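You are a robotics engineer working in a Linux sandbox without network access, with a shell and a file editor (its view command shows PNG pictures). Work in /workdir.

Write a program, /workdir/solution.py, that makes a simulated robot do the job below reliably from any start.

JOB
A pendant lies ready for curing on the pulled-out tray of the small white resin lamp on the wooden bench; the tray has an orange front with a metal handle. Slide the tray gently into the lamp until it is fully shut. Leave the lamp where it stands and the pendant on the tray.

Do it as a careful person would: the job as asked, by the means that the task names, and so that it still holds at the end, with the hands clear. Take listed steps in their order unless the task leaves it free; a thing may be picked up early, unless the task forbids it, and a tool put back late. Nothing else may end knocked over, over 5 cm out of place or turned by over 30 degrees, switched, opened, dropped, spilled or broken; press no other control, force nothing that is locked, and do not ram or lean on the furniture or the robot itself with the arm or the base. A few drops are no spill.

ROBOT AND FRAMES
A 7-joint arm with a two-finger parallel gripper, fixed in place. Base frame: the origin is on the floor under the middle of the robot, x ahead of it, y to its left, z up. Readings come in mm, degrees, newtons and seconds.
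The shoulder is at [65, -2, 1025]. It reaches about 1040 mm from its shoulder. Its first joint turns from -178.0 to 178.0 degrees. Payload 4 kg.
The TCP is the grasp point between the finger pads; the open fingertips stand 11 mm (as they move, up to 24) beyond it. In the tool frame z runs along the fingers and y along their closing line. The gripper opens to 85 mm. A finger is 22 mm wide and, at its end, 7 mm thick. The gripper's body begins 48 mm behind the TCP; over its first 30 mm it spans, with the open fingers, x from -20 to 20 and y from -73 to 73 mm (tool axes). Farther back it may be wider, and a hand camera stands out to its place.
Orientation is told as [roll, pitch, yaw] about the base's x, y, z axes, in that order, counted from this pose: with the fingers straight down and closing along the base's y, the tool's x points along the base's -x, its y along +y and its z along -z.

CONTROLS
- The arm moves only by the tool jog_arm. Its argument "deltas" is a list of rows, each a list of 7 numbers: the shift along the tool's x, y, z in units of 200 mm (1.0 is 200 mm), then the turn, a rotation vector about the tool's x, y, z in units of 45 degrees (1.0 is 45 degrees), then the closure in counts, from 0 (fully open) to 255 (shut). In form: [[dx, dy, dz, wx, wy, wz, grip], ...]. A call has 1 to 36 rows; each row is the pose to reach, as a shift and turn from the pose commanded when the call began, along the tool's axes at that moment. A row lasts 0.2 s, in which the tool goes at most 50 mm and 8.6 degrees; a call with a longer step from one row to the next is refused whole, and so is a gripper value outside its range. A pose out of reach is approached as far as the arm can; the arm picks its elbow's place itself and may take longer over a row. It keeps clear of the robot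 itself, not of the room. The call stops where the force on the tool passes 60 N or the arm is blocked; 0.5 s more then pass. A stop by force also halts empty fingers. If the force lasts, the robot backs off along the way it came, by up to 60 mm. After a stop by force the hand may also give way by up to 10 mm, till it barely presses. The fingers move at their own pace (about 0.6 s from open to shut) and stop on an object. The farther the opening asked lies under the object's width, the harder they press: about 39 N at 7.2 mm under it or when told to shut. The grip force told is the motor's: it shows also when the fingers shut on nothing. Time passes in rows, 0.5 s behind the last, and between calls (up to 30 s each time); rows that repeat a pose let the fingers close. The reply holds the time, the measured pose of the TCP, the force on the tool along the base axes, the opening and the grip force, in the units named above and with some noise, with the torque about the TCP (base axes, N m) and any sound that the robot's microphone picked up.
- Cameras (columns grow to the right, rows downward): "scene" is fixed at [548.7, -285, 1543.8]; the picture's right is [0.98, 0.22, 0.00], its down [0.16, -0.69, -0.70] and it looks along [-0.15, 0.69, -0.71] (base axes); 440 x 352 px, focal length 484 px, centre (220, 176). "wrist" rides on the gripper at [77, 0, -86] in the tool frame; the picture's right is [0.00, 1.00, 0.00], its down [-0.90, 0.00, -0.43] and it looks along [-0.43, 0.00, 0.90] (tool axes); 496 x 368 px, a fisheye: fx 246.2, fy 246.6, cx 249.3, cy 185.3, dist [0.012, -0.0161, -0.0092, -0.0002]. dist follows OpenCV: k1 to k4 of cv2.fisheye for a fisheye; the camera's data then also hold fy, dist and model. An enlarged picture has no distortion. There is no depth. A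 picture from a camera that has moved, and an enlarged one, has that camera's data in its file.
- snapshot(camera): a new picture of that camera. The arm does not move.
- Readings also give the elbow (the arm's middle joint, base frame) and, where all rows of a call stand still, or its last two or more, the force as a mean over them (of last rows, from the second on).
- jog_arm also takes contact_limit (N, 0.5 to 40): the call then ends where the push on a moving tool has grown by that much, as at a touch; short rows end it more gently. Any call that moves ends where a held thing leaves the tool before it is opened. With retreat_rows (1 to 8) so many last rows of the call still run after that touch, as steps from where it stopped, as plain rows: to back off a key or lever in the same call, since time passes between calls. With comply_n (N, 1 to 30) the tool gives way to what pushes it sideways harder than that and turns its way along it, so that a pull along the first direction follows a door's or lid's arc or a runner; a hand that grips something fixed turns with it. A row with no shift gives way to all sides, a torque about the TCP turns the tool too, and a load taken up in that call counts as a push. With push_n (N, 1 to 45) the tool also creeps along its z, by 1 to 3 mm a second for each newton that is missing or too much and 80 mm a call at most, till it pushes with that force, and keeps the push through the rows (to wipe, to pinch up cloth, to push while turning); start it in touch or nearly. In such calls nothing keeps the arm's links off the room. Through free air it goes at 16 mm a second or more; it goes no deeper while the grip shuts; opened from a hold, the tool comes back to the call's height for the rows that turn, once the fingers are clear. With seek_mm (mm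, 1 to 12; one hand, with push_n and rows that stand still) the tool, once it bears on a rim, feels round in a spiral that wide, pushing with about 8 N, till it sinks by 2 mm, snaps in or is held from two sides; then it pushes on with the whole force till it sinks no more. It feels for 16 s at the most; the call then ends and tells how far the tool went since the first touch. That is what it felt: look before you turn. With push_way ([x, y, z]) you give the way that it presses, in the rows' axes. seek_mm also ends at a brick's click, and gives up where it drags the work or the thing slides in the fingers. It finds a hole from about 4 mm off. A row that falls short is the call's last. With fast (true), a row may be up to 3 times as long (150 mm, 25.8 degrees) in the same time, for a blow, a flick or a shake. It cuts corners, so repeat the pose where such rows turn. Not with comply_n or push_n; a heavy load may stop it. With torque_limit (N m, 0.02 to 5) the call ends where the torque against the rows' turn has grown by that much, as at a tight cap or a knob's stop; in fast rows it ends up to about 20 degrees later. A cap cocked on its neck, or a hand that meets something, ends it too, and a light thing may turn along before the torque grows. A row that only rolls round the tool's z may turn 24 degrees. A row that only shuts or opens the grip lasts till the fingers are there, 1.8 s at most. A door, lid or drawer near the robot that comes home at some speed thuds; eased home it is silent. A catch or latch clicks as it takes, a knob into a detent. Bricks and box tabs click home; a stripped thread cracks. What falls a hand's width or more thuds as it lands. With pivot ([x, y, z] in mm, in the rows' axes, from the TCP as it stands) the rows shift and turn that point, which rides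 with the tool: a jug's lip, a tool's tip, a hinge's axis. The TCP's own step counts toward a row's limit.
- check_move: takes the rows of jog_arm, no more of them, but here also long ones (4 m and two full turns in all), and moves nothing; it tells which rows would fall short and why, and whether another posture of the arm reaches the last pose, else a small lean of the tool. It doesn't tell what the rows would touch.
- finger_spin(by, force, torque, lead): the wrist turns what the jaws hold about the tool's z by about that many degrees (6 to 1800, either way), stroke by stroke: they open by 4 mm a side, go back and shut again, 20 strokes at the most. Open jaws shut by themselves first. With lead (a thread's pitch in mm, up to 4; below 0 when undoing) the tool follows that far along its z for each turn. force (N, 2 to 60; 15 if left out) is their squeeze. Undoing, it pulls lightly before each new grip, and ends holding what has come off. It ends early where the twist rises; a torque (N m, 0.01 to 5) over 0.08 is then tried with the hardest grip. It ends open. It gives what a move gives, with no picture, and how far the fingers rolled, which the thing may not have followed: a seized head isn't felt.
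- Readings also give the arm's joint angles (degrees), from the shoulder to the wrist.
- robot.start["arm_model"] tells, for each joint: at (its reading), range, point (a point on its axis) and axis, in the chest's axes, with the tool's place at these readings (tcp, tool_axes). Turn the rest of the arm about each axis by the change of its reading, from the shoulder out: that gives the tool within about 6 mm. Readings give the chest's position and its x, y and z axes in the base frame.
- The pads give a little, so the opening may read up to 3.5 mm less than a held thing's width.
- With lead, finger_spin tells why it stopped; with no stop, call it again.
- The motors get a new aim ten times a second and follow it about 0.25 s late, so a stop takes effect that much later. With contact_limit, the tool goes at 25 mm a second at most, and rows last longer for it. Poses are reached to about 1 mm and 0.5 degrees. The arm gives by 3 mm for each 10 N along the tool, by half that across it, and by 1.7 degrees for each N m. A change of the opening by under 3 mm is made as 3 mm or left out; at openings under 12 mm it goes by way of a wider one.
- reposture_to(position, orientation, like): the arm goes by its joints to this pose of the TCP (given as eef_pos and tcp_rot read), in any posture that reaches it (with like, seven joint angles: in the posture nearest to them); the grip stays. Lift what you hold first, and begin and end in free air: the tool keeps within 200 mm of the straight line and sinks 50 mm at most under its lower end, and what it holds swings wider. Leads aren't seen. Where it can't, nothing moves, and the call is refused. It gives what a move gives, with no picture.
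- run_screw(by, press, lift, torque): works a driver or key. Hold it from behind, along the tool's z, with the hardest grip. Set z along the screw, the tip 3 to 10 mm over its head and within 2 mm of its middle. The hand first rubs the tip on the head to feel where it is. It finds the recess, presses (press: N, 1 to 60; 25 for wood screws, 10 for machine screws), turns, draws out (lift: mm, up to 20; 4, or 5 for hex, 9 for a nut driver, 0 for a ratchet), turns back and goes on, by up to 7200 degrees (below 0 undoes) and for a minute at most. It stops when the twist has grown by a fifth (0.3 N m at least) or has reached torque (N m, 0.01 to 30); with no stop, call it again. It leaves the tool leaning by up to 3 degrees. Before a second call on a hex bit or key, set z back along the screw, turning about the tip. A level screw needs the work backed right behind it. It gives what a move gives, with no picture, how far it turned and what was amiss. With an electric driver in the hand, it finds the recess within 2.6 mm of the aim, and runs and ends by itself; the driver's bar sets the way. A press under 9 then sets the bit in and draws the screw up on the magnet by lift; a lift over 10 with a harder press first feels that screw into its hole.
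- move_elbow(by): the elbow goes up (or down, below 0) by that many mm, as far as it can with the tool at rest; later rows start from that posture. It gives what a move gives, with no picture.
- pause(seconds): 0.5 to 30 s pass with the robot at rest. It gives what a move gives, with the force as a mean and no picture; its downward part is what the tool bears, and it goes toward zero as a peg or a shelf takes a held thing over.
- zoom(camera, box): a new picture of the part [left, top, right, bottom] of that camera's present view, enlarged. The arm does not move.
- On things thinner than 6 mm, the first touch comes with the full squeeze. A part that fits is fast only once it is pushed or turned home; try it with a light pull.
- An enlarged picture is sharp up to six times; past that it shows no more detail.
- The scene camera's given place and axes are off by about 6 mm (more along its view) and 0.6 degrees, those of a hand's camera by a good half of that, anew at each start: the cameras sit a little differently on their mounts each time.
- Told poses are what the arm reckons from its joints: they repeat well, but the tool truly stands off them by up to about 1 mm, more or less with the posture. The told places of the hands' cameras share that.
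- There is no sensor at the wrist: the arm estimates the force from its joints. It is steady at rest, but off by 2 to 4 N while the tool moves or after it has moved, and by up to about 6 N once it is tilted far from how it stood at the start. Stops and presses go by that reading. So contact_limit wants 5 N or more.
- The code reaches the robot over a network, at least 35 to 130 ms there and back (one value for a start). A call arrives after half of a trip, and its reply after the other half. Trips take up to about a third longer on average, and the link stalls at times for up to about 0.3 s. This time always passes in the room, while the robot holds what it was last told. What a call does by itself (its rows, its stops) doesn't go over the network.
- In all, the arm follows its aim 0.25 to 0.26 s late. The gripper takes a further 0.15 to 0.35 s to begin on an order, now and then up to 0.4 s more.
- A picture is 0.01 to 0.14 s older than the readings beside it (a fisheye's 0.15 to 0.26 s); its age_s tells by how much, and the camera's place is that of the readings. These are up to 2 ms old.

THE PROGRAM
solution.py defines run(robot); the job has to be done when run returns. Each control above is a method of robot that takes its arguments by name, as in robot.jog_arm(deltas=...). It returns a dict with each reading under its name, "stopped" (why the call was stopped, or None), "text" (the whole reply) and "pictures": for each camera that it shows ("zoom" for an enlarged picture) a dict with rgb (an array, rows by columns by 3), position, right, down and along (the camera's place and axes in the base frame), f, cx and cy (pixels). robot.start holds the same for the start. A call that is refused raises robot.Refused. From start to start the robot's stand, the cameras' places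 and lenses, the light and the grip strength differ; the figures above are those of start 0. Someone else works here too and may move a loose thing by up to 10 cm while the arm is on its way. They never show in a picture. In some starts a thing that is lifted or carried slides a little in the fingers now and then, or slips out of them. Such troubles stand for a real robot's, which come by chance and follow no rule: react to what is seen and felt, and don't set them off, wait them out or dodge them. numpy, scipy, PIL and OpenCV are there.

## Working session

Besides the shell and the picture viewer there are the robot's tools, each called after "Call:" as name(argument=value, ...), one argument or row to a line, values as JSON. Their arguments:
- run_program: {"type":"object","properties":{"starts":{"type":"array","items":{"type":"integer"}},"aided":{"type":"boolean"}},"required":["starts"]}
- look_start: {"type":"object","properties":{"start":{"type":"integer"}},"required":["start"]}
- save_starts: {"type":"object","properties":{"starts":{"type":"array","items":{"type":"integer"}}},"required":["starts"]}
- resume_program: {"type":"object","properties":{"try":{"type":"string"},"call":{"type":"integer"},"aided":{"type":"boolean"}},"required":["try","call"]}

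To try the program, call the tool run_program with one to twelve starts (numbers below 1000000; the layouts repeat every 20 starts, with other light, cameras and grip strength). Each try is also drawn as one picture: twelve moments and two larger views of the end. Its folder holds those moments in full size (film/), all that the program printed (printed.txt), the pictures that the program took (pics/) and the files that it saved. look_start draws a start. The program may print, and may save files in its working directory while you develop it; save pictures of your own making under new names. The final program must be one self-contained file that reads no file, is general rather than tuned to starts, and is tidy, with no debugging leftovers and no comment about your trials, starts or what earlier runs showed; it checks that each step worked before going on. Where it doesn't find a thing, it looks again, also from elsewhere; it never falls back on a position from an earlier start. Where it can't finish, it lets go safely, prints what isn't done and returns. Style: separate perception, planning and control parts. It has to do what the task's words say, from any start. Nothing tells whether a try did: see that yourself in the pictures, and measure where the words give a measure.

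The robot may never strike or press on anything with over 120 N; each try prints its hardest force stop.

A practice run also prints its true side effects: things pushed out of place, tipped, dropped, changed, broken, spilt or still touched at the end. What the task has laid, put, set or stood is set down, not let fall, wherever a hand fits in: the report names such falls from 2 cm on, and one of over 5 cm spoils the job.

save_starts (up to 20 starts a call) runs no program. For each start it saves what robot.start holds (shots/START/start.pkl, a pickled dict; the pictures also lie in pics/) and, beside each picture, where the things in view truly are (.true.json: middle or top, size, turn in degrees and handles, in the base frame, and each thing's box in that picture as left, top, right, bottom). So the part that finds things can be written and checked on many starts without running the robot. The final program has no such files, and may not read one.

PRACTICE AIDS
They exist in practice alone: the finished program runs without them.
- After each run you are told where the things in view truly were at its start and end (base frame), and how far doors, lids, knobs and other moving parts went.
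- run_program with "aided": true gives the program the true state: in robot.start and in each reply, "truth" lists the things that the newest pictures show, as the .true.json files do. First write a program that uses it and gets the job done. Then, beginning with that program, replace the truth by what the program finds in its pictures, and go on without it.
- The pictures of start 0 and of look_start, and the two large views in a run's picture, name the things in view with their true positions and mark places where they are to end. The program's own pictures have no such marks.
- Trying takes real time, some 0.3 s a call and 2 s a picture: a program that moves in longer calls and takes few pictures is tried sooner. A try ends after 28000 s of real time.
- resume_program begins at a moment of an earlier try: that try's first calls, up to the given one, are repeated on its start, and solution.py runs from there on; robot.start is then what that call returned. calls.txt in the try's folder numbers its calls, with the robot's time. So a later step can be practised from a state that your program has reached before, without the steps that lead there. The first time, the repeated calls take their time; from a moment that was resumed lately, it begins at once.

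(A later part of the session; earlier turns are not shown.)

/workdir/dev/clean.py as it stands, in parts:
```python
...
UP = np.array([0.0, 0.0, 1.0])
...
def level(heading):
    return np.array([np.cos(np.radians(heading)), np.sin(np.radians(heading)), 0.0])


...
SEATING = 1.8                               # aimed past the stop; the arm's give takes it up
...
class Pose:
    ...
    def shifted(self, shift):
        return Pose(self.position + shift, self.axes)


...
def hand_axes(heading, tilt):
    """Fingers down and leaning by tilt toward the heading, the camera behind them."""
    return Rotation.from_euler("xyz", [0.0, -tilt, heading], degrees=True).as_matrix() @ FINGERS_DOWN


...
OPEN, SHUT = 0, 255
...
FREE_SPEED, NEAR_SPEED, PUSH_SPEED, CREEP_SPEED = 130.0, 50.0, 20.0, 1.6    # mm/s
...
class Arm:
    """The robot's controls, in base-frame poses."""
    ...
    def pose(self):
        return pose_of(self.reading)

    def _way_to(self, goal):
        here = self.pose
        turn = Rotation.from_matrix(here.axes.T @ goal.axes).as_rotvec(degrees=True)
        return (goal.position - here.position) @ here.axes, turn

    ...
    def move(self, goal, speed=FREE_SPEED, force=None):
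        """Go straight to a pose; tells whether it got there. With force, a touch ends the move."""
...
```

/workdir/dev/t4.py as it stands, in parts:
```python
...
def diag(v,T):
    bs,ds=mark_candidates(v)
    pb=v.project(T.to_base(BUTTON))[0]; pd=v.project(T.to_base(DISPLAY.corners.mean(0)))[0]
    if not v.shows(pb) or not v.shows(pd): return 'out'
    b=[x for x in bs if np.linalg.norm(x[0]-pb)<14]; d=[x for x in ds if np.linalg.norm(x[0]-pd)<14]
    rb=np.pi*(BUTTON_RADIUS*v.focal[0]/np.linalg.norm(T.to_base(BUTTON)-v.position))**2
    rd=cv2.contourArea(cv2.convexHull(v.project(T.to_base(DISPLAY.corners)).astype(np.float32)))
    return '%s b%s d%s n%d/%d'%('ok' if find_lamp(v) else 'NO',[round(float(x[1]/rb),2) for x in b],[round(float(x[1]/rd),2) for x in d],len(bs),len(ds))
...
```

View /workdir/runs/008_start41/film.png

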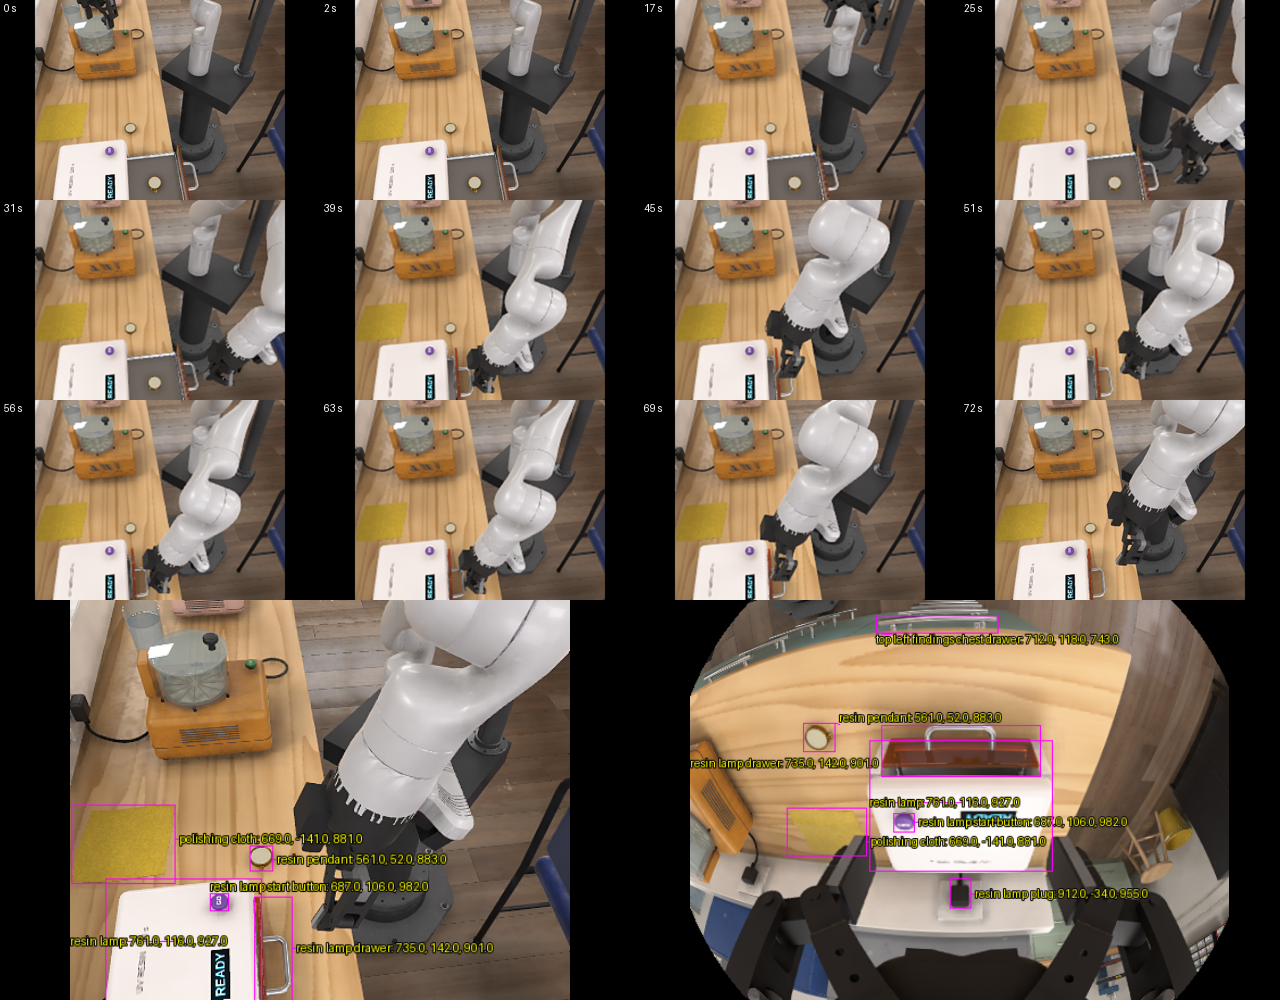

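```bash
cd /workdir && cat runs/008_start38/calls.txt | cut -c1-150; for s in 37 38 40 43 26 29 31; do echo $s; sed -n 18,21p runs/008_start$s/log.txt | cut -c1-200; done
```

```text
1 0.9 s jog_arm
2 2.0 s pause
3 2.0 s snapshot
4 5.7 s reposture_to
5 6.8 s pause
6 6.8 s snapshot
7 9.0 s jog_arm
8 10.1 s pause
9 10.1 s snapshot
10 10.2 s zoom
11 12.6 s jog_arm
12 13.7 s pause
13 13.8 s snapshot
14 16.1 s jog_arm
15 19.4 s jog_arm
16 27.1 s jog_arm
17 28.3 s jog_arm
18 29.4 s jog_arm
19 31.2 s jog_arm
20 32.5 s jog_arm
21 33.6 s pause
22 33.6 s snapshot
23 33.7 s zoom
24 35.5 s jog_arm
25 36.5 s pause
26 36.6 s snapshot
27 38.5 s jog_arm
28 41.8 s jog_arm
29 44.1 s jog_arm
30 51.4 s jog_arm
31 52.6 s jog_arm
32 53.7 s jog_arm
33 55.7 s jog_arm
34 57.0 s jog_arm
35 58.1 s pause
36 58.1 s snapshot
37 58.2 s zoom
38 59.8 s jog_arm
37
jog 7 8.0 41.9 [600.3, 207.2, 918.8] [0.0, -20.0, -45.1] [1.5, -0.4, -0.6] 0.0 [40.9, 39.3, 17.4, 78.6, 9.6, 57.7, 102.4] None []
jog 8 6.0 44.1 [622.9, 185.1, 920.2] [0.1, -20.0, -45.1] [0.5, 0.2, 1.1] 0.0 [37.1, 40.3, 16.8, 76.4, 9.4, 57.9, 105.5] None []
jog 34 8.0 51.6 [628.8, 178.2, 918.7] [-0.7, -20.2, -44.7] [-1.4, 1.8, 1.9] 0.0 [36.2, 41.0, 16.6, 75.3, 9.6, 58.6, 106.4] None ['heard: thud']
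jog 3 None 52.8 [612.1, 195.7, 918.7] [0.1, -20.0, -45.0] [2.0, -0.2, 2.0] 0.0 [39.4, 39.8, 17.9, 77.7, 8.9, 57.4, 104.5] None []
38
jog 7 8.0 41.8 [602.4, 206.2, 919.5] [0.1, -20.1, -44.9] [1.3, 1.3, 1.1] 0.0 [41.0, 39.4, 18.0, 78.4, 9.2, 57.6, 103.0] None []
jog 8 6.0 44.1 [623.1, 185.1, 919.3] [-0.4, -19.8, -45.1] [2.0, 1.4, 0.6] 0.0 [37.3, 40.7, 17.3, 75.6, 8.8, 58.7, 106.0] None []
jog 34 8.0 51.4 [630.0, 180.3, 920.4] [-0.1, -20.2, -45.1] [0.2, 3.8, 1.2] 0.0 [36.6, 40.8, 17.3, 75.3, 9.1, 58.2, 106.5] None ['heard: thud']
jog 3 None 52.6 [613.0, 195.7, 920.0] [0.4, -20.0, -45.2] [2.3, 1.6, 1.0] 0.0 [38.9, 39.7, 17.2, 77.6, 9.5, 57.4, 104.0] None []
40
jog 7 8.0 42.3 [562.4, 171.4, 917.6] [-0.2, -19.9, -45.2] [0.3, 1.5, 1.8] 0.0 [40.5, 33.4, 16.9, 89.9, 12.3, 52.3, 101.0] None []
jog 9 6.0 44.8 [586.2, 147.9, 918.3] [0.3, -20.1, -45.3] [0.1, 1.9, -0.2] 0.0 [36.4, 34.2, 16.4, 88.3, 12.1, 51.5, 104.5] None []
jog 34 8.0 52.1 [592.4, 141.6, 917.3] [-0.1, -20.1, -45.1] [0.2, 3.1, 1.0] 0.0 [35.2, 34.8, 16.1, 87.3, 12.1, 51.9, 105.5] None ['heard: thud']
jog 3 None 53.3 [575.4, 158.2, 917.6] [-0.1, -20.2, -45.2] [1.5, 0.6, 0.8] 0.0 [38.1, 33.9, 16.2, 89.0, 12.8, 52.0, 102.4] None []
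43
jog 7 8.0 39.9 [563.9, 172.4, 919.7] [0.0, -20.0, -45.2] [-0.9, -0.5, -1.0] 0.0 [38.1, 33.2, 13.1, 89.4, 15.0, 53.0, 98.8] None []
jog 9 6.0 42.2 [586.7, 149.4, 920.7] [0.0, -19.9, -45.2] [-1.3, -0.3, 0.1] 0.0 [34.0, 34.1, 12.5, 87.3, 14.6, 52.9, 102.6] None []
jog 34 8.0 49.6 [593.2, 143.7, 920.1] [0.0, -19.9, -44.7] [-3.1, 3.4, -1.3] 0.0 [32.7, 34.5, 12.1, 86.7, 14.5, 52.6, 104.0] None ['heard: thud']
jog 3 None 50.8 [577.1, 160.1, 920.3] [0.1, -20.4, -45.3] [0.1, 0.0, 0.1] 0.0 [37.0, 33.7, 14.2, 88.5, 14.4, 52.5, 101.0] None []
26
jog 7 8.0 43.1 [560.3, 177.4, 916.7] [0.0, -20.0, -45.1] [-0.9, 0.3, -0.4] 0.0 [40.9, 33.5, 16.5, 90.0, 12.7, 52.2, 100.0] None []
jog 10 6.0 45.7 [588.5, 150.5, 917.0] [0.1, -19.9, -45.1] [-3.2, 3.3, -1.1] 0.0 [36.8, 34.9, 17.2, 87.3, 11.1, 51.9, 105.4] None []
jog 34 8.0 53.1 [594.6, 143.7, 916.8] [0.0, -19.9, -45.0] [-2.4, 1.3, -2.8] 0.0 [35.6, 35.2, 16.9, 86.8, 11.0, 51.9, 106.4] None []
jog 3 None 54.3 [577.5, 160.3, 917.1] [0.1, -20.0, -45.0] [0.1, -1.9, -1.4] 0.0 [38.5, 34.2, 17.1, 88.6, 11.8, 51.9, 103.4] None []
29
jog 7 8.0 42.7 [564.4, 170.2, 917.4] [-0.1, -20.3, -45.4] [0.5, -0.6, 1.0] 0.0 [40.5, 33.6, 17.0, 89.9, 12.7, 52.1, 100.5] None []
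jog 9 6.0 45.1 [586.9, 147.0, 917.3] [0.0, -19.7, -45.1] [-0.5, -0.3, -0.6] 0.0 [35.7, 34.4, 15.9, 87.9, 11.9, 51.8, 105.0] None []
jog 35 8.0 52.8 [594.3, 140.8, 916.7] [0.0, -20.1, -45.4] [-4.1, 3.8, 1.0] 0.0 [34.9, 35.0, 16.0, 87.0, 12.1, 51.9, 105.4] None []
jog 3 None 54.0 [577.4, 156.6, 916.7] [0.0, -20.2, -44.9] [0.4, -1.4, 0.7] 0.0 [37.6, 34.0, 16.0, 89.1, 12.9, 51.5, 102.8] None []
31
jog 7 8.0 41.7 [599.6, 206.9, 916.1] [0.2, -20.0, -45.1] [-0.3, -0.9, 0.5] 0.0 [35.9, 38.8, 8.6, 78.9, 16.3, 58.0, 97.3] None []
jog 9 6.0 44.1 [623.0, 184.4, 916.3] [-0.1, -20.0, -44.6] [-2.1, -2.9, 0.8] 0.0 [32.3, 40.1, 8.1, 76.5, 16.3, 58.3, 101.0] None []
jog 35 8.0 51.7 [629.7, 178.1, 916.2] [-0.1, -20.0, -44.6] [-4.0, -1.7, 0.9] 0.0 [31.2, 40.4, 7.8, 75.8, 16.2, 58.3, 102.0] None []
jog 3 None 53.0 [612.9, 194.0, 916.6] [-0.1, -20.1, -44.6] [0.5, -2.9, 1.2] 0.0 [33.7, 39.5, 7.9, 77.5, 16.7, 58.3, 99.3] None []
```

```bash
cd /workdir && cat > solution.py <<'EOF'
import numpy as np
from scipy.spatial.transform import Rotation as Rot
FD=np.diag([-1.,1,-1]); u=np.array([1,-1,0])/2**.5; v=np.array([1,1,0])/2**.5
def run(robot):
    f=open('log.txt','w'); o=robot.start; p0=np.array(o['eef_pos'])
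    R=Rot.from_euler('xyz',o['tcp_rot'],degrees=True).as_matrix()@FD
    def show(tag,o):
        d=np.array(o['eef_pos'])-p0
        print(tag,o['t'],np.round([d@u,d@v,d[2]],1),o['tcp_rot'],o['joint angles'],file=f,flush=True)
    for k in range(6): show('pause',robot.pause(seconds=0.5))
    for k in range(8): show('still1',robot.jog_arm(deltas=[[0,0,0,0,0,0,255]]))
    for k in range(6): show('still10',robot.jog_arm(deltas=[[0,0,0,0,0,0,255]]*10))
    d=R.T@u/200
    for k in range(12): show('step.5',robot.jog_arm(deltas=[[*(d*0.25*j).tolist(),0,0,0,255] for j in (1,2)]))
    for k in range(12): show('step.5cl',robot.jog_arm(deltas=[[*(d*0.25*j).tolist(),0,0,0,255] for j in (1,2)],contact_limit=8))
    for k in range(4): show('pause',robot.pause(seconds=0.5))
EOF
```

```text
(no output)
```

Call:
resume_program(
  try="008_start38",
  call=28,
)

```text
start 38: the program ran to its end; ended at 97 s after 48 calls; force stops 0; side effects: none; picture: runs/009_start38/film.png
truly, at the start (base frame, mm): resin lamp drawer middle [604.0, 202.0, 901.0], slid to 135.0 (shut 0.0, open 135.0); resin pendant middle [526.0, 17.0, 883.0], turned -45.0 degrees; resin lamp start button middle [651.0, 70.0, 982.0], slid to -0.0 (shut 0.0, open 3.0); jewellery polisher lid middle [366.0, -267.0, 1056.0], turned to -0.0 degrees (shut 0.0, open 105.0); jewellery polisher start button middle [262.0, -234.0, 987.0], slid to -0.0 (shut 0.0, open 3.0); polisher bowl middle [366.0, -272.0, 1015.0], turned -135.0 degrees; jewellery polisher felt disc middle [369.0, -269.0, 988.0], turned to -0.0 degrees (shut 0.0, open 360.0); resin pendant middle [622.0, 189.0, 897.0], turned -45.0 degrees; jewellery polisher middle [354.0, -255.0, 966.0], turned -135.0 degrees;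 resin lamp middle [725.0, 81.0, 927.0], turned -135.0 degrees
truly, at the end (base frame, mm): resin lamp drawer middle [690.0, 116.0, 901.0], slid to 13.0 (shut 0.0, open 135.0); resin lamp start button middle [651.0, 70.0, 982.0], slid to -0.0 (shut 0.0, open 3.0); resin lamp middle [725.0, 81.0, 927.0], turned -135.0 degrees; resin pendant middle [526.0, 17.0, 883.0], turned -45.0 degrees; top left findings chest drawer middle [677.0, 82.0, 743.0], slid to 0.0 (shut 0.0, open 325.0); second left findings chest drawer middle [676.0, 83.0, 604.0], slid to 0.0 (shut 0.0, open 325.0); polishing cloth middle [634.0, -176.0, 881.0], its own corners [[533.0, -172.0, 881.0], [628.0, -272.0, 881.0], [731.0, -181.0, 881.0], [635.0, -81.0, 881.0]], 100% lying open
truly, parts that move: resin lamp drawer slides from 0 (shut) to 135 (open) mm: 135 at the start, 13 to 135 on the way, 13 at the end; resin lamp start button slides from 0 (shut) to 3 (open) mm: -0 at the start, -0 to -0 on the way, -0 at the end; jewellery polisher lid turns from 0 (shut) to 105 (open) degrees: -0 at the start, -0 to -0 on the way, -0 at the end; jewellery polisher start button slides from 0 (shut) to 3 (open) mm: -0 at the start, -0 to -0 on the way, -0 at the end; jewellery polisher felt disc turns from 0 (shut) to 360 (open) degrees: -0 at the start, -0 to -0 on the way, -0 at the end; top left findings chest drawer slides from 0 (shut) to 325 (open) mm: 0 at the start, 0 to 0 on the way, 0 at the end; second left findings chest drawer slides from 0 (shut) to 325 (open) mm: 0 at the start, 0 to 0 on the way, 0 at the end
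```

```bash
cd /workdir && cat $(ls -d runs/* | tail -1)/log.txt
```

```text
pause 42.9 [-0.   0.1  0.4] [0.1, -20.1, -44.9] [41.0, 39.4, 18.0, 78.4, 9.2, 57.6, 103.0]
pause 43.9 [-0.1  0.1  0.3] [0.1, -20.1, -44.9] [41.0, 39.4, 18.0, 78.4, 9.2, 57.6, 103.0]
pause 45.0 [-0.1  0.1  0.4] [0.1, -20.1, -44.9] [41.0, 39.4, 18.0, 78.4, 9.2, 57.6, 103.0]
pause 46.0 [-0.1  0.1  0.3] [0.1, -20.1, -44.9] [41.0, 39.4, 18.0, 78.4, 9.2, 57.6, 103.0]
pause 47.1 [-0.1  0.1  0.3] [0.1, -20.1, -44.9] [41.0, 39.4, 18.0, 78.4, 9.2, 57.6, 103.0]
pause 48.1 [-0.1  0.1  0.3] [0.1, -20.1, -44.9] [41.0, 39.4, 18.0, 78.4, 9.2, 57.6, 103.0]
still1 48.9 [-0.1  0.1  0.4] [0.1, -20.1, -44.9] [41.0, 39.4, 18.0, 78.4, 9.2, 57.6, 103.0]
still1 49.6 [-0.1  0.1  0.4] [0.1, -20.1, -44.9] [41.0, 39.4, 18.0, 78.4, 9.2, 57.6, 103.0]
still1 50.4 [-0.1  0.1  0.4] [0.1, -20.1, -44.9] [41.0, 39.4, 18.0, 78.4, 9.2, 57.6, 103.0]
still1 51.1 [-0.1  0.1  0.4] [0.1, -20.1, -44.9] [41.0, 39.4, 18.0, 78.4, 9.2, 57.6, 103.0]
still1 51.9 [-0.1  0.1  0.3] [0.1, -20.1, -44.9] [41.0, 39.4, 18.0, 78.4, 9.2, 57.6, 103.0]
still1 52.6 [-0.1  0.1  0.3] [0.1, -20.1, -44.9] [41.0, 39.4, 18.0, 78.4, 9.2, 57.6, 103.0]
still1 53.4 [-0.1  0.1  0.4] [0.1, -20.1, -44.9] [41.0, 39.4, 18.0, 78.4, 9.2, 57.6, 103.0]
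still1 54.1 [-0.1  0.1  0.4] [0.1, -20.1, -44.9] [41.0, 39.4, 18.0, 78.4, 9.2, 57.6, 103.0]
still10 56.7 [-0.1  0.1  0.3] [0.1, -20.1, -44.9] [41.0, 39.4, 18.0, 78.4, 9.2, 57.6, 103.0]
still10 59.2 [-0.1  0.1  0.4] [0.1, -20.1, -44.9] [41.0, 39.4, 18.0, 78.4, 9.2, 57.6, 103.0]
still10 61.8 [-0.1  0.1  0.3] [0.1, -20.1, -44.9] [41.0, 39.4, 18.0, 78.4, 9.2, 57.6, 103.0]
still10 64.3 [-0.1  0.1  0.4] [0.1, -20.1, -44.9] [41.0, 39.4, 18.0, 78.4, 9.2, 57.6, 103.0]
still10 66.9 [-0.1  0.1  0.4] [0.1, -20.1, -44.9] [41.0, 39.4, 18.0, 78.4, 9.2, 57.6, 103.0]
still10 69.5 [-0.1  0.1  0.3] [0.1, -20.1, -44.9] [41.0, 39.4, 18.0, 78.4, 9.2, 57.6, 103.0]
step.5 70.4 [-0.1  0.1  0.4] [0.1, -20.1, -44.9] [41.0, 39.4, 18.0, 78.4, 9.2, 57.6, 103.0]
step.5 71.4 [1.1 0.3 0.2] [0.1, -20.1, -44.9] [40.9, 39.5, 17.9, 78.3, 9.2, 57.7, 103.1]
step.5 72.3 [ 2.5 -0.1  0. ] [0.1, -20.1, -44.9] [40.7, 39.4, 17.9, 78.3, 9.2, 57.6, 103.3]
step.5 73.3 [2.3 0.  0.1] [0.1, -20.1, -44.9] [40.7, 39.4, 17.9, 78.3, 9.2, 57.6, 103.2]
step.5 74.2 [2.3 0.  0.1] [0.1, -20.1, -44.9] [40.7, 39.4, 17.9, 78.3, 9.2, 57.6, 103.2]
step.5 75.2 [3.4 0.4 0.1] [0.1, -20.1, -44.9] [40.6, 39.5, 17.9, 78.1, 9.2, 57.7, 103.3]
step.5 76.1 [3.3 0.5 0.2] [0.1, -20.1, -44.9] [40.6, 39.5, 17.9, 78.1, 9.2, 57.7, 103.3]
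step.5 77.1 [4.6 0.2 0.2] [0.1, -20.1, -44.9] [40.5, 39.5, 17.9, 78.2, 9.2, 57.6, 103.5]
step.5 78.0 [4.6 0.2 0.2] [0.1, -20.1, -44.9] [40.5, 39.5, 17.9, 78.2, 9.2, 57.6, 103.5]
step.5 79.0 [5.7 0.7 0.3] [0.1, -20.1, -44.9] [40.3, 39.6, 17.8, 78.0, 9.2, 57.7, 103.6]
step.5 79.9 [5.7 0.7 0.3] [0.1, -20.1, -44.9] [40.3, 39.6, 17.8, 78.0, 9.2, 57.7, 103.6]
step.5 80.9 [ 6.8 -0.1  0.1] [0.1, -20.1, -44.9] [40.2, 39.6, 17.8, 78.0, 9.2, 57.6, 103.7]
step.5cl 81.8 [ 6.8 -0.1  0.1] [0.1, -20.1, -44.9] [40.2, 39.6, 17.8, 78.0, 9.2, 57.6, 103.7]
step.5cl 82.8 [7.9 0.7 0.2] [0.1, -20.1, -44.9] [40.1, 39.7, 17.8, 77.8, 9.2, 57.7, 103.8]
step.5cl 83.7 [7.9 0.7 0.2] [0.1, -20.1, -44.9] [40.1, 39.7, 17.8, 77.8, 9.2, 57.7, 103.8]
step.5cl 84.7 [9.1 0.4 0.2] [0.1, -20.1, -44.9] [39.9, 39.6, 17.8, 77.9, 9.2, 57.6, 103.9]
step.5cl 85.6 [9.  0.4 0.2] [0.1, -20.1, -44.9] [39.9, 39.6, 17.8, 77.9, 9.2, 57.6, 103.9]
step.5cl 86.6 [10.2  0.6 -0.9] [0.1, -20.1, -44.9] [39.8, 39.8, 17.7, 77.8, 9.2, 57.5, 104.0]
step.5cl 87.5 [10.   0.6 -0.7] [0.1, -20.1, -44.9] [39.8, 39.8, 17.7, 77.8, 9.2, 57.5, 104.0]
step.5cl 88.5 [11.   0.4 -0.1] [0.1, -20.1, -44.9] [39.7, 39.7, 17.7, 77.7, 9.2, 57.6, 104.1]
step.5cl 89.5 [11.7  0.6 -0.2] [0.1, -20.1, -44.9] [39.6, 39.8, 17.7, 77.6, 9.2, 57.6, 104.1]
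step.5cl 90.4 [11.6  0.6 -0.3] [0.1, -20.1, -44.9] [39.6, 39.8, 17.7, 77.6, 9.2, 57.6, 104.1]
step.5cl 91.3 [13.2  0.5 -0.3] [0.1, -20.1, -44.9] [39.4, 39.8, 17.7, 77.6, 9.2, 57.5, 104.3]
step.5cl 92.3 [13.1  0.5 -0.4] [0.1, -20.1, -44.9] [39.4, 39.8, 17.7, 77.6, 9.2, 57.5, 104.2]
pause 93.4 [13.1  0.5 -0.4] [0.1, -20.1, -44.9] [39.4, 39.8, 17.7, 77.6, 9.2, 57.5, 104.2]
pause 94.4 [13.1  0.5 -0.4] [0.1, -20.1, -44.9] [39.4, 39.8, 17.7, 77.6, 9.2, 57.5, 104.2]
pause 95.5 [13.1  0.5 -0.4] [0.1, -20.1, -44.9] [39.4, 39.8, 17.7, 77.6, 9.2, 57.5, 104.2]
pause 96.5 [13.1  0.5 -0.4] [0.1, -20.1, -44.9] [39.4, 39.8, 17.7, 77.6, 9.2, 57.5, 104.2]
```

```bash
cd /workdir && cat > solution.py <<'EOF'
import numpy as np
from scipy.spatial.transform import Rotation as Rot
FD=np.diag([-1.,1,-1]); u=np.array([1,-1,0])/2**.5; v=np.array([1,1,0])/2**.5
def run(robot):
    f=open('log.txt','w'); o=robot.start
    R=Rot.from_euler('xyz',o['tcp_rot'],degrees=True).as_matrix()@FD
    def jog(d,w,**k): return robot.jog_arm(deltas=[[*(np.array(d)/200).tolist(),*(np.array(w)/45).tolist(),255]],**k)
    d=R.T@u
    V={'plain':lambda k:(d*.25,[0,0,0]),
       'rotz.8alt':lambda k:(d*.25,[0,0,.8*(-1)**k]),
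       'rotz1.5alt':lambda k:(d*.25,[0,0,1.5*(-1)**k]),
       'rotz3alt':lambda k:(d*.25,[0,0,3*(-1)**k]),
       'rotx.8':lambda k:(d*.25,[.8*(1 if k<8 else -1),0,0]),
       'rotx1.5alt':lambda k:(d*.25,[1.5*(-1)**k,0,0]),
       'y1.5alt':lambda k:(d*.25+[0,1.5*(-1)**k,0],[0,0,0]),
       'z1.2':lambda k:(d*.25+[0,0,-1.2],[0,0,0])}
    for name,fn in V.items():
        P=[];A=[]
        o=jog(-d*6,[0,0,0]); o=jog(d*2,[0,0,0]); P.append(o['eef_pos']); A.append(o['tcp_rot'])
        for k in range(16):
            o=jog(*fn(k)); P.append(o['eef_pos']); A.append(o['tcp_rot'])
        D=np.diff(np.array(P)@-R[:,0])/np.cos(np.radians(20))
        print(name,np.round(D,1).tolist(),'std',round(D.std(),2),'yaw',[a[2] for a in A[:6]],file=f,flush=True)
EOF
```

```text
(no output)
```

Call:
resume_program(
  try="008_start38",
  call=28,
)

```text
start 38: the program ran to its end; ended at 150 s after 144 calls; force stops 0; side effects: none; picture: runs/010_start38/film.png
truly, at the start (base frame, mm): resin lamp drawer middle [604.0, 202.0, 901.0], slid to 135.0 (shut 0.0, open 135.0); resin pendant middle [526.0, 17.0, 883.0], turned -45.0 degrees; resin lamp start button middle [651.0, 70.0, 982.0], slid to -0.0 (shut 0.0, open 3.0); jewellery polisher lid middle [366.0, -267.0, 1056.0], turned to -0.0 degrees (shut 0.0, open 105.0); jewellery polisher start button middle [262.0, -234.0, 987.0], slid to -0.0 (shut 0.0, open 3.0); polisher bowl middle [366.0, -272.0, 1015.0], turned -135.0 degrees; jewellery polisher felt disc middle [369.0, -269.0, 988.0], turned to -0.0 degrees (shut 0.0, open 360.0); resin pendant middle [622.0, 189.0, 897.0], turned -45.0 degrees; jewellery polisher middle [354.0, -255.0, 966.0], turned -135.0 degrees; resin lamp middle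 [725.0, 81.0, 927.0], turned -135.0 degrees
truly, at the end (base frame, mm): resin lamp drawer middle [690.0, 116.0, 901.0], slid to 13.0 (shut 0.0, open 135.0); resin lamp start button middle [651.0, 70.0, 982.0], slid to -0.0 (shut 0.0, open 3.0); resin lamp middle [725.0, 81.0, 927.0], turned -135.0 degrees; resin pendant middle [526.0, 17.0, 883.0], turned -45.0 degrees; top left findings chest drawer middle [677.0, 82.0, 743.0], slid to 0.0 (shut 0.0, open 325.0); second left findings chest drawer middle [676.0, 83.0, 604.0], slid to 0.0 (shut 0.0, open 325.0); polishing cloth middle [634.0, -176.0, 881.0], its own corners [[533.0, -172.0, 881.0], [628.0, -272.0, 881.0], [731.0, -181.0, 881.0], [635.0, -81.0, 881.0]], 100% lying open
truly, parts that move: resin lamp drawer slides from 0 (shut) to 135 (open) mm: 135 at the start, 13 to 135 on the way, 13 at the end; resin lamp start button slides from 0 (shut) to 3 (open) mm: -0 at the start, -0 to -0 on the way, -0 at the end; jewellery polisher lid turns from 0 (shut) to 105 (open) degrees: -0 at the start, -0 to -0 on the way, -0 at the end; jewellery polisher start button slides from 0 (shut) to 3 (open) mm: -0 at the start, -0 to -0 on the way, -0 at the end; jewellery polisher felt disc turns from 0 (shut) to 360 (open) degrees: -0 at the start, -0 to -0 on the way, -0 at the end; top left findings chest drawer slides from 0 (shut) to 325 (open) mm: 0 at the start, 0 to 0 on the way, 0 at the end; second left findings chest drawer slides from 0 (shut) to 325 (open) mm: 0 at the start, 0 to 0 on the way, 0 at the end
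```

```bash
cd /workdir && cat $(ls -d runs/* | tail -1)/log.txt
```

```text
plain [0.0, 1.0, -0.1, 0.0, 0.0, 0.0, 1.3, -0.2, 0.0, 0.0, 0.0, 1.0, -0.2, 0.1, -0.1, 0.1] std 0.45 yaw [-44.9, -44.9, -44.9, -44.9, -44.9, -44.9]
rotz.8alt [0.7, 0.1, 0.0, -0.1, 0.1, 0.2, 0.6, 0.3, -0.1, 0.9, -0.1, 0.1, -0.1, 0.0, 0.0, 1.6] std 0.45 yaw [-44.9, -45.8, -44.9, -45.8, -44.9, -45.5]
rotz1.5alt [-0.1, 1.2, 0.5, -0.8, -0.1, -0.2, 1.8, -0.5, 0.2, -0.5, 0.6, 0.2, 0.8, 0.5, -0.4, 0.2] std 0.65 yaw [-45.0, -46.5, -45.1, -46.5, -44.9, -46.5]
rotz3alt [-0.1, 0.3, 0.0, 0.5, -0.3, 0.6, -0.1, 0.7, 0.1, 1.0, -0.7, 0.5, 0.6, -0.5, 0.4, -0.2] std 0.45 yaw [-45.2, -47.8, -45.0, -47.8, -45.0, -47.8]
rotx.8 [-0.2, 0.5, 0.5, -0.4, 0.6, -0.3, 0.3, 0.0, 0.0, 1.2, 0.2, -0.2, 0.6, 0.1, -0.2, 0.0] std 0.42 yaw [-45.2, -44.8, -45.1, -44.7, -45.1, -44.7]
rotx1.5alt [0.6, 0.2, -0.1, 0.4, 0.4, -0.7, 0.3, 1.0, 0.5, -0.2, 0.2, -0.1, 0.5, 0.2, 0.0, 0.5] std 0.38 yaw [-45.0, -45.0, -44.7, -45.0, -44.7, -45.1]
y1.5alt [0.6, 0.5, 0.4, -0.7, 0.6, 0.3, 0.6, -0.8, 1.0, 0.3, -0.7, 1.2, -0.1, 0.5, -0.8, 0.8] std 0.62 yaw [-45.0, -45.0, -45.0, -45.0, -45.0, -45.0]
z1.2 [0.2, 0.4, 0.4, 0.7, -0.5, 0.4, 0.1, 0.7, 0.3, -0.3, 0.2, 0.1, 0.2, 0.4, 0.3, -0.3] std 0.32 yaw [-45.0, -45.0, -45.0, -45.0, -45.0, -45.0]
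```

```bash
cd /workdir && cat > dev/exp_thud.txt <<'EOF'


def run(robot):
    f=open('log.txt','w'); arm=Arm(robot); arm.grip=SHUT
    u=level(-45.); rng=np.random.default_rng(1)
    def state():
        T=arm.reading['truth']; d=[t for t in T if t['name']=='resin lamp drawer'][0]
        return np.array(d['handles'][0]),d['now']
    arm.reading=robot.snapshot(camera='wrist') if 0 else arm.reading
    A=hand_axes(-45.,20.); z=A[:,2]
    best=None
    for s in (90,-90):
        B=A@Rotation.from_euler('z',s,degrees=True).as_matrix()
        if s==-90: Bx=B
    B=Bx
    def creep(goal,speed,dither):
        shift,_=arm._way_to(goal); n=int(np.ceil(np.linalg.norm(shift)/speed/.2)); heard=False; k0=0
        while n>k0:
            m=min(36,n-k0)
            rows=[]
            for j in range(1,m+1):
                e=dither(k0+j)-dither(k0)
                rows.append([*((shift*j/n+e[:3])/200).tolist(),*(e[3:]/45).tolist(),255])
            arm.reading=robot.jog_arm(deltas=rows,contact_limit=8); heard|='thud' in arm.reading['text']; k0+=m
            if arm.reading['stopped']: print('stop',arm.reading['stopped'],file=f); break
        return heard
    alt=lambda i,a:(lambda k:np.eye(6)[i]*a*(k%2))
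    V=VARIANTS
    res={k:[] for k in V}
    for rep in range(REPS):
        for name,(speed,dither) in V.items():
            h,g=state()
            if g<5:
                c=h-8*z
                arm.move(Pose(c-50*z-10*u,A)); arm.grip=185; arm.move(Pose(c-50*z,B)); arm.move(Pose(c-50*z,B))
                arm.move(Pose(c,B),NEAR_SPEED,10); arm.move(Pose(c-(15+rng.uniform(0,2))*u,B),30.)
                h,g=state(); c=h-8*z
                arm.move(Pose(c,B),30.); arm.move(Pose(c-50*z,B)); arm.grip=255; arm.move(Pose(c-50*z-25*u,A))
            h,g=state(); home=h+g*u
            touch=Pose(h+4*UP-14.0*u,A)
            arm.move(touch.shifted(-8*u),NEAR_SPEED)
            arm.move(touch.shifted((g-4.5)*u),15.)
            h,g1=state()
            heard=creep(arm.pose.shifted((g1+SEATING)*u),speed,dither)
            h,g2=state(); res[name].append(int(heard))
            print(name,g,g1,g2,int(heard),'lamp',np.round(h+g2*u-home,1),arm.reading['joint angles'][6],file=f,flush=True)
            arm.move(arm.pose.shifted(-10*u),NEAR_SPEED)
    print(res)
EOF
python3 - <<'EOF'
s=open('/workdir/dev/clean.py').read()+open('/workdir/dev/exp_thud.txt').read()
s=s.replace('VARIANTS',"{'plain':(1.6,alt(0,0)),'rx1.5':(1.0,alt(3,1.5))}").replace('REPS','2')
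open('/workdir/solution.py','w').write(s)
EOF
```

```text
(no output)
```

Call:
resume_program(
  try="008_start38",
  call=28,
  aided=true,
)

```text
start 38: the program ran to its end; ended at 123 s after 40 calls; force stops 0; side effects: none; picture: runs/011_start38/film.png
truly, at the start (base frame, mm): resin lamp drawer middle [604.0, 202.0, 901.0], slid to 135.0 (shut 0.0, open 135.0); resin pendant middle [526.0, 17.0, 883.0], turned -45.0 degrees; resin lamp start button middle [651.0, 70.0, 982.0], slid to -0.0 (shut 0.0, open 3.0); jewellery polisher lid middle [366.0, -267.0, 1056.0], turned to -0.0 degrees (shut 0.0, open 105.0); jewellery polisher start button middle [262.0, -234.0, 987.0], slid to -0.0 (shut 0.0, open 3.0); polisher bowl middle [366.0, -272.0, 1015.0], turned -135.0 degrees; jewellery polisher felt disc middle [369.0, -269.0, 988.0], turned to -0.0 degrees (shut 0.0, open 360.0); resin pendant middle [622.0, 189.0, 897.0], turned -45.0 degrees; jewellery polisher middle [354.0, -255.0, 966.0], turned -135.0 degrees; resin lamp middle [725.0, 81.0, 927.0], turned -135.0 degrees
truly, at the end (base frame, mm): resin lamp drawer middle [699.0, 107.0, 901.0], slid to 0.0 (shut 0.0, open 135.0); resin lamp start button middle [651.0, 70.0, 982.0], slid to -0.0 (shut 0.0, open 3.0); resin lamp middle [726.0, 81.0, 927.0], turned -135.0 degrees; resin pendant middle [526.0, 17.0, 883.0], turned -45.0 degrees; top left findings chest drawer middle [677.0, 82.0, 743.0], slid to 0.0 (shut 0.0, open 325.0); second left findings chest drawer middle [676.0, 83.0, 604.0], slid to 0.0 (shut 0.0, open 325.0); polishing cloth middle [634.0, -176.0, 881.0], its own corners [[533.0, -172.0, 881.0], [628.0, -272.0, 881.0], [731.0, -181.0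, 881.0], [635.0, -81.0, 881.0]], 100% lying open
truly, parts that move: resin lamp drawer slides from 0 (shut) to 135 (open) mm: 135 at the start, -0 to 135 on the way, 0 at the end; resin lamp start button slides from 0 (shut) to 3 (open) mm: -0 at the start, -0 to -0 on the way, -0 at the end; jewellery polisher lid turns from 0 (shut) to 105 (open) degrees: -0 at the start, -0 to -0 on the way, -0 at the end; jewellery polisher start button slides from 0 (shut) to 3 (open) mm: -0 at the start, -0 to -0 on the way, -0 at the end; jewellery polisher felt disc turns from 0 (shut) to 360 (open) degrees: -0 at the start, -0 to -0 on the way, -0 at the end; top left findings chest drawer slides from 0 (shut) to 325 (open) mm: 0 at the start, 0 to 0 on the way, 0 at the end; second left findings chest drawer slides from 0 (shut) to 325 (open) mm: 0 at the start, 0 to 0 on the way, 0 at the end
{'plain': [0, 0], 'rx1.5': [1, 1]}
```

```bash
cd /workdir && cat $(ls -d runs/* | tail -1)/log.txt
```

```text
plain 13.0 2.0 -0.0 0 lamp [-0.2 -0.8  0. ] 106.9
rx1.5 8.7 3.3 -0.0 1 lamp [-0.2 -0.8  0. ] 89.5
plain 10.0 1.2 -0.0 0 lamp [-0.1  0.1  0. ] 88.8
rx1.5 8.3 2.3 -0.0 1 lamp [ 0.1 -0.1  0. ] 89.1
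```

```bash
cd /workdir && sed -i 's/h+4\*UP-14.0\*u/h+4*UP-16.3*u/' dev/exp_thud.txt && python3 - <<'EOF'
s=open('/workdir/dev/clean.py').read()+open('/workdir/dev/exp_thud.txt').read()
s=s.replace('VARIANTS',"""{'plain1.6':(1.6,alt(0,0)),'plain0.5':(0.5,alt(0,0)),'plain4':(4.,alt(0,0)),'plain8':(8.,alt(0,0)),'rx1.5':(0.6,alt(3,1.5)),'rz1.2':(0.6,alt(5,1.2)),
 'rxsteady':(1.2,lambda k:np.eye(6)[3]*0.55*(abs((k+7)%28-14)-7)),'zalt':(0.6,alt(2,1.3))}""").replace('REPS','12')
open('/workdir/solution.py','w').write(s)
EOF
```

```text
(no output)
```

Call:
resume_program(
  try="008_start38",
  call=28,
  aided=true,
)

```text
start 38: the program ran to its end; ended at 2761 s after 1193 calls; force stops 0; side effects: none; picture: runs/012_start38/film.png
truly, at the start (base frame, mm): resin lamp drawer middle [604.0, 202.0, 901.0], slid to 135.0 (shut 0.0, open 135.0); resin pendant middle [526.0, 17.0, 883.0], turned -45.0 degrees; resin lamp start button middle [651.0, 70.0, 982.0], slid to -0.0 (shut 0.0, open 3.0); jewellery polisher lid middle [366.0, -267.0, 1056.0], turned to -0.0 degrees (shut 0.0, open 105.0); jewellery polisher start button middle [262.0, -234.0, 987.0], slid to -0.0 (shut 0.0, open 3.0); polisher bowl middle [366.0, -272.0, 1015.0], turned -135.0 degrees; jewellery polisher felt disc middle [369.0, -269.0, 988.0], turned to -0.0 degrees (shut 0.0, open 360.0); resin pendant middle [622.0, 189.0, 897.0], turned -45.0 degrees; jewellery polisher middle [354.0, -255.0, 966.0], turned -135.0 degrees; resin lamp middle [725.0, 81.0, 927.0], turned -135.0 degrees
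truly, at the end (base frame, mm): resin lamp drawer middle [701.0, 104.0, 901.0], slid to 0.0 (shut 0.0, open 135.0); resin lamp start button middle [653.0, 67.0, 982.0], slid to -0.0 (shut 0.0, open 3.0); resin lamp middle [727.0, 78.0, 927.0], turned -134.0 degrees; resin pendant middle [526.0, 17.0, 883.0], turned -45.0 degrees; top left findings chest drawer middle [677.0, 82.0, 743.0], slid to 0.0 (shut 0.0, open 325.0); second left findings chest drawer middle [676.0, 83.0, 604.0], slid to 0.0 (shut 0.0, open 325.0); polishing cloth middle [634.0, -176.0, 881.0], its own corners [[533.0, -172.0, 881.0], [628.0, -272.0, 881.0], [731.0, -181.0, 881.0], [635.0, -81.0, 881.0]], 100% lying open
truly, parts that move: resin lamp drawer slides from 0 (shut) to 135 (open) mm: 135 at the start, -0 to 135 on the way, 0 at the end; resin lamp start button slides from 0 (shut) to 3 (open) mm: -0 at the start, -0 to -0 on the way, -0 at the end; jewellery polisher lid turns from 0 (shut) to 105 (open) degrees: -0 at the start, -0 to -0 on the way, -0 at the end; jewellery polisher start button slides from 0 (shut) to 3 (open) mm: -0 at the start, -0 to -0 on the way, -0 at the end; jewellery polisher felt disc turns from 0 (shut) to 360 (open) degrees: -0 at the start, -0 to -0 on the way, -0 at the end; top left findings chest drawer slides from 0 (shut) to 325 (open) mm: 0 at the start, 0 to 0 on the way, 0 at the end; second left findings chest drawer slides from 0 (shut) to 325 (open) mm: 0 at the start, 0 to 0 on the way, 0 at the end
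{'plain1.6': [0, 1, 0, 0, 1, 1, 1, 0, 0, 0, 0, 0], 'plain0.5': [1, 0, 0, 0, 0, 1, 0, 0, 0, 0, 0, 0], 'plain4': [0, 1, 0, 0, 0, 0, 0, 0, 0, 1, 0, 1], 'plain8': [0, 1, 0, 1, 1, 1, 0, 1, 1, 1, 0, 1], 'rx1.5': [0, 0, 0, 0, 0, 1, 0, 0, 0, 0, 0, 0], 'rz1.2': [0, 1, 0, 0, 0, 1, 1, 0, 0, 0, 0, 1], 'rxsteady': [0, 0, 0, 0, 0, 0, 1, 0, 0, 0, 0, 0], 'zalt': [0, 1, 0, 0, 0, 0, 0, 0, 0, 0, 0, 0]}
```

```bash
cd /workdir && sort -s -k1,1 $(ls -d runs/* | tail -1)/log.txt | awk '{printf "%s%s/%s/%s ", ($1!=p? "\n"$1": ":""), $3,$4,$5; p=$1}'
```

```text
plain0.5: 4.8/-0.0/1 4.9/-0.0/0 5.7/-0.0/0 3.7/-0.0/0 5.3/-0.0/0 4.6/-0.0/1 4.8/-0.0/0 4.1/-0.0/0 4.3/-0.0/0 5.3/-0.0/0 4.1/-0.0/0 5.0/-0.0/0 
plain1.6: 3.9/-0.0/0 4.2/-0.0/1 4.0/-0.0/0 4.9/-0.0/0 6.3/-0.0/1 4.8/-0.0/1 5.0/-0.0/1 5.3/-0.0/0 4.0/-0.0/0 5.6/-0.0/0 4.9/-0.0/0 3.7/-0.0/0 
plain4: 4.2/-0.0/0 3.7/-0.0/1 4.3/-0.0/0 4.3/-0.0/0 4.3/-0.0/0 4.8/-0.0/0 4.6/-0.0/0 4.1/-0.0/0 5.3/-0.0/0 4.6/-0.0/1 4.6/-0.0/0 5.3/-0.0/1 
plain8: 5.1/-0.0/0 5.3/-0.0/1 5.1/-0.0/0 5.8/-0.0/1 4.9/-0.0/1 4.4/-0.0/1 5.1/-0.0/0 3.2/-0.0/1 4.9/-0.0/1 5.3/-0.0/1 5.0/-0.0/0 4.5/-0.0/1 
rx1.5: 4.4/-0.0/0 4.6/-0.0/0 5.1/-0.0/0 5.0/-0.0/0 4.1/-0.0/0 4.1/-0.0/1 4.3/-0.0/0 4.5/-0.0/0 5.0/-0.0/0 4.5/-0.0/0 4.8/-0.0/0 4.3/-0.0/0 
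rxsteady: 4.2/-0.0/0 4.7/-0.0/0 4.2/-0.0/0 4.8/-0.0/0 4.1/-0.0/0 4.3/-0.0/0 4.5/-0.0/1 5.2/-0.0/0 4.8/-0.0/0 4.0/-0.0/0 4.1/-0.0/0 5.9/-0.0/0 
rz1.2: 4.4/-0.0/0 5.2/-0.0/1 3.7/-0.0/0 4.3/-0.0/0 4.9/-0.0/0 4.0/-0.0/1 4.8/-0.0/1 4.3/-0.0/0 3.9/-0.0/0 5.2/-0.0/0 4.7/-0.0/0 5.1/-0.0/1 
zalt: 4.4/-0.0/0 4.4/-0.0/1 4.0/-0.0/0 4.3/-0.0/0 4.6/-0.0/0 3.7/-0.0/0 4.6/-0.0/0 4.3/-0.0/0 4.2/-0.0/0 4.7/-0.0/0 4.2/-0.0/0 4.1/-0.0/0 
```

```bash
cd /workdir && cat > solution.py <<'EOF'
import numpy as np
from scipy.spatial.transform import Rotation as Rot
FD=np.diag([-1.,1,-1]); u=np.array([1,-1,0])/2**.5; v=np.array([1,1,0])/2**.5
def run(robot):
    f=open('log.txt','w'); o=robot.start
    R=Rot.from_euler('xyz',o['tcp_rot'],degrees=True).as_matrix()@FD
    def jog(d,w=(0,0,0),**k): return robot.jog_arm(deltas=[[*(np.array(d)/200).tolist(),*(np.array(w)/45).tolist(),255]],**k)
    d=R.T@u
    V={'comply':dict(comply_n=30),'torque':dict(torque_limit=5),'fast':dict(fast=True),'pivot':dict(pivot=[0,0,20]),'comply+cl':dict(comply_n=30,contact_limit=8)}
    for name,kw in V.items():
        P=[]
        o=jog(-d*6); o=jog(d*2); P.append(o['eef_pos'])
        try:
            for k in range(14):
                o=jog(d*.3,**kw); P.append(o['eef_pos'])
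        except robot.Refused as e:
            print(name,'refused',e,file=f); continue
        P=np.array(P)
        print(name,np.round(np.diff(P@u),1).tolist(),'\n   lat',np.round(np.diff(P@v),1).tolist(),'\n   z',np.round(np.diff(P[:,2]),1).tolist(),o['t'],file=f,flush=True)
EOF
```

```text
(no output)
```

Call:
resume_program(
  try="008_start38",
  call=28,
)

```text
start 38: the program ran to its end; ended at 102 s after 80 calls; force stops 0; side effects: none; picture: runs/013_start38/film.png
truly, at the start (base frame, mm): resin lamp drawer middle [604.0, 202.0, 901.0], slid to 135.0 (shut 0.0, open 135.0); resin pendant middle [526.0, 17.0, 883.0], turned -45.0 degrees; resin lamp start button middle [651.0, 70.0, 982.0], slid to -0.0 (shut 0.0, open 3.0); jewellery polisher lid middle [366.0, -267.0, 1056.0], turned to -0.0 degrees (shut 0.0, open 105.0); jewellery polisher start button middle [262.0, -234.0, 987.0], slid to -0.0 (shut 0.0, open 3.0); polisher bowl middle [366.0, -272.0, 1015.0], turned -135.0 degrees; jewellery polisher felt disc middle [369.0, -269.0, 988.0], turned to -0.0 degrees (shut 0.0, open 360.0); resin pendant middle [622.0, 189.0, 897.0], turned -45.0 degrees; jewellery polisher middle [354.0, -255.0, 966.0], turned -135.0 degrees; resin lamp middle [725.0, 81.0, 927.0], turned -135.0 degrees
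truly, at the end (base frame, mm): resin lamp drawer middle [690.0, 116.0, 901.0], slid to 13.0 (shut 0.0, open 135.0); resin lamp start button middle [651.0, 70.0, 982.0], slid to -0.0 (shut 0.0, open 3.0); resin lamp middle [725.0, 81.0, 927.0], turned -135.0 degrees; resin pendant middle [526.0, 17.0, 883.0], turned -45.0 degrees; top left findings chest drawer middle [677.0, 82.0, 743.0], slid to 0.0 (shut 0.0, open 325.0); second left findings chest drawer middle [676.0, 83.0, 604.0], slid to 0.0 (shut 0.0, open 325.0); polishing cloth middle [634.0, -176.0, 881.0], its own corners [[533.0, -172.0, 881.0], [628.0, -272.0, 881.0], [731.0, -181.0, 881.0], [635.0, -81.0, 881.0]], 100% lying open
truly, parts that move: resin lamp drawer slides from 0 (shut) to 135 (open) mm: 135 at the start, 13 to 135 on the way, 13 at the end; resin lamp start button slides from 0 (shut) to 3 (open) mm: -0 at the start, -0 to -0 on the way, -0 at the end; jewellery polisher lid turns from 0 (shut) to 105 (open) degrees: -0 at the start, -0 to -0 on the way, -0 at the end; jewellery polisher start button slides from 0 (shut) to 3 (open) mm: -0 at the start, -0 to -0 on the way, -0 at the end; jewellery polisher felt disc turns from 0 (shut) to 360 (open) degrees: -0 at the start, -0 to -0 on the way, -0 at the end; top left findings chest drawer slides from 0 (shut) to 325 (open) mm: 0 at the start, 0 to 0 on the way, 0 at the end; second left findings chest drawer slides from 0 (shut) to 325 (open) mm: 0 at the start, 0 to 0 on the way, 0 at the end
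```

```bash
cd /workdir && cat $(ls -d runs/* | tail -1)/log.txt
```

```text
comply [0.0, 1.0, -0.1, 0.0, 1.4, -0.2, 0.0, 0.0, 1.2, -0.1, 0.0, 1.4, -0.1, 0.0] 
   lat [0.1, 0.3, 0.1, 0.0, -0.6, 0.1, 0.0, 0.0, 0.5, 0.0, 0.0, -0.4, -0.0, 0.0] 
   z [0.0, 0.0, 0.0, 0.1, -0.1, 0.2, -0.1, 0.0, 0.1, -0.1, 0.1, -0.2, 0.2, -0.1] 53.9
torque [-0.1, 1.5, -0.2, 0.0, 0.0, 1.0, 0.0, 0.0, 0.6, 0.9, -0.1, 0.0, 1.1, -0.1] 
   lat [0.0, -0.6, 0.1, 0.0, 0.0, 0.7, 0.0, 0.0, -1.0, 0.2, 0.0, 0.0, 0.5, 0.0] 
   z [0.1, 0.2, 0.1, -0.1, 0.1, -0.2, 0.0, 0.1, 0.2, -0.1, 0.0, 0.1, 0.0, -0.1] 65.9
fast [-0.4, 0.0, 0.0, 0.9, 0.0, 0.0, 1.6, -0.2, 0.0, 0.0, 0.8, -0.1, 0.0, 1.7] 
   lat [0.1, 0.0, 0.0, 0.4, 0.0, 0.0, -0.6, 0.1, 0.0, 0.0, 0.5, -0.1, 0.0, -0.1] 
   z [0.0, 0.1, -0.1, -0.1, 0.0, 0.0, -0.1, 0.1, -0.1, 0.0, 0.0, -0.1, 0.1, 0.0] 78.0
pivot [-0.1, 0.0, 1.1, -0.1, 0.5, 0.6, -0.5, 1.1, -0.1, 0.7, -0.1, 0.9, 0.0, 0.0] 
   lat [0.1, 0.0, 0.1, 0.0, -0.9, 0.5, -0.1, 0.8, -0.1, -1.1, 0.1, 0.2, 0.0, 0.0] 
   z [-0.1, 0.1, -0.1, 0.0, 0.1, 0.3, 0.1, 0.1, -0.1, -0.1, 0.1, 0.0, -0.1, 0.1] 90.1
comply+cl [-0.1, 0.8, -0.1, 0.0, 1.0, 0.6, -0.1, 0.0, 1.3, -0.1, -0.1, 0.6, 0.1, 0.5] 
   lat [0.1, 0.5, 0.0, 0.0, 0.1, -0.8, 0.1, 0.0, 0.3, -0.1, 0.1, 0.6, -0.2, -0.9] 
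   z [0.4, -0.2, 0.0, 0.1, 0.3, -0.4, 0.2, -0.1, 0.0, -0.1, 0.1, 0.3, -0.4, -0.1] 102.2
```

```bash
cd /workdir && cat > solution.py <<'EOF'
import numpy as np, pickle
from scipy.spatial.transform import Rotation as Rot
FD=np.diag([-1.,1,-1]); u=np.array([1,-1,0])/2**.5; v=np.array([1,1,0])/2**.5
def run(robot):
    f=open('log.txt','w'); o=robot.start
    R=Rot.from_euler('xyz',o['tcp_rot'],degrees=True).as_matrix()@FD
    def jog(d,w=(0,0,0),**k): return robot.jog_arm(deltas=[[*(np.array(d)/200).tolist(),*(np.array(w)/45).tolist(),255]],**k)
    d=R.T@u; D={}
    tri=lambda k,n:(1 if ((k+n//2)//n)%2==0 else -1)
    E=np.eye(6)
    V={'rx.6':lambda k:E[3]*.6*tri(k,12),'rx1':lambda k:E[3]*1.*tri(k,12),'ry.6':lambda k:E[4]*.6*tri(k,12),'rz.6':lambda k:E[5]*.6*tri(k,12),
       'z1.1':lambda k:E[2]*1.1*tri(k,12),'z.6':lambda k:E[2]*.6*tri(k,12),'z2.5':lambda k:E[2]*2.5*tri(k,4),'y.6':lambda k:E[1]*.6*tri(k,12),'rx2.5':lambda k:E[3]*2.5*tri(k,4)}
    for name,fn in V.items():
        P=[];J=[]
        o=jog(-d*9); o=jog(d*2); P.append(o['eef_pos'])
        for k in range(48):
            e=fn(k); o=jog(d*.15+e[:3],e[3:]); P.append(o['eef_pos']); J.append(o['joint angles'])
        P=np.array(P); D[name]=(P,J); x=P@-R[:,0]/np.cos(np.radians(20)); j=np.diff(x)
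        print(name,'std %.2f'%j.std(),'top',np.round(np.sort(j)[::-1][:8],1).tolist(),file=f,flush=True)
    pickle.dump(D,open('d.pkl','wb'))
EOF
```

```text
(no output)
```

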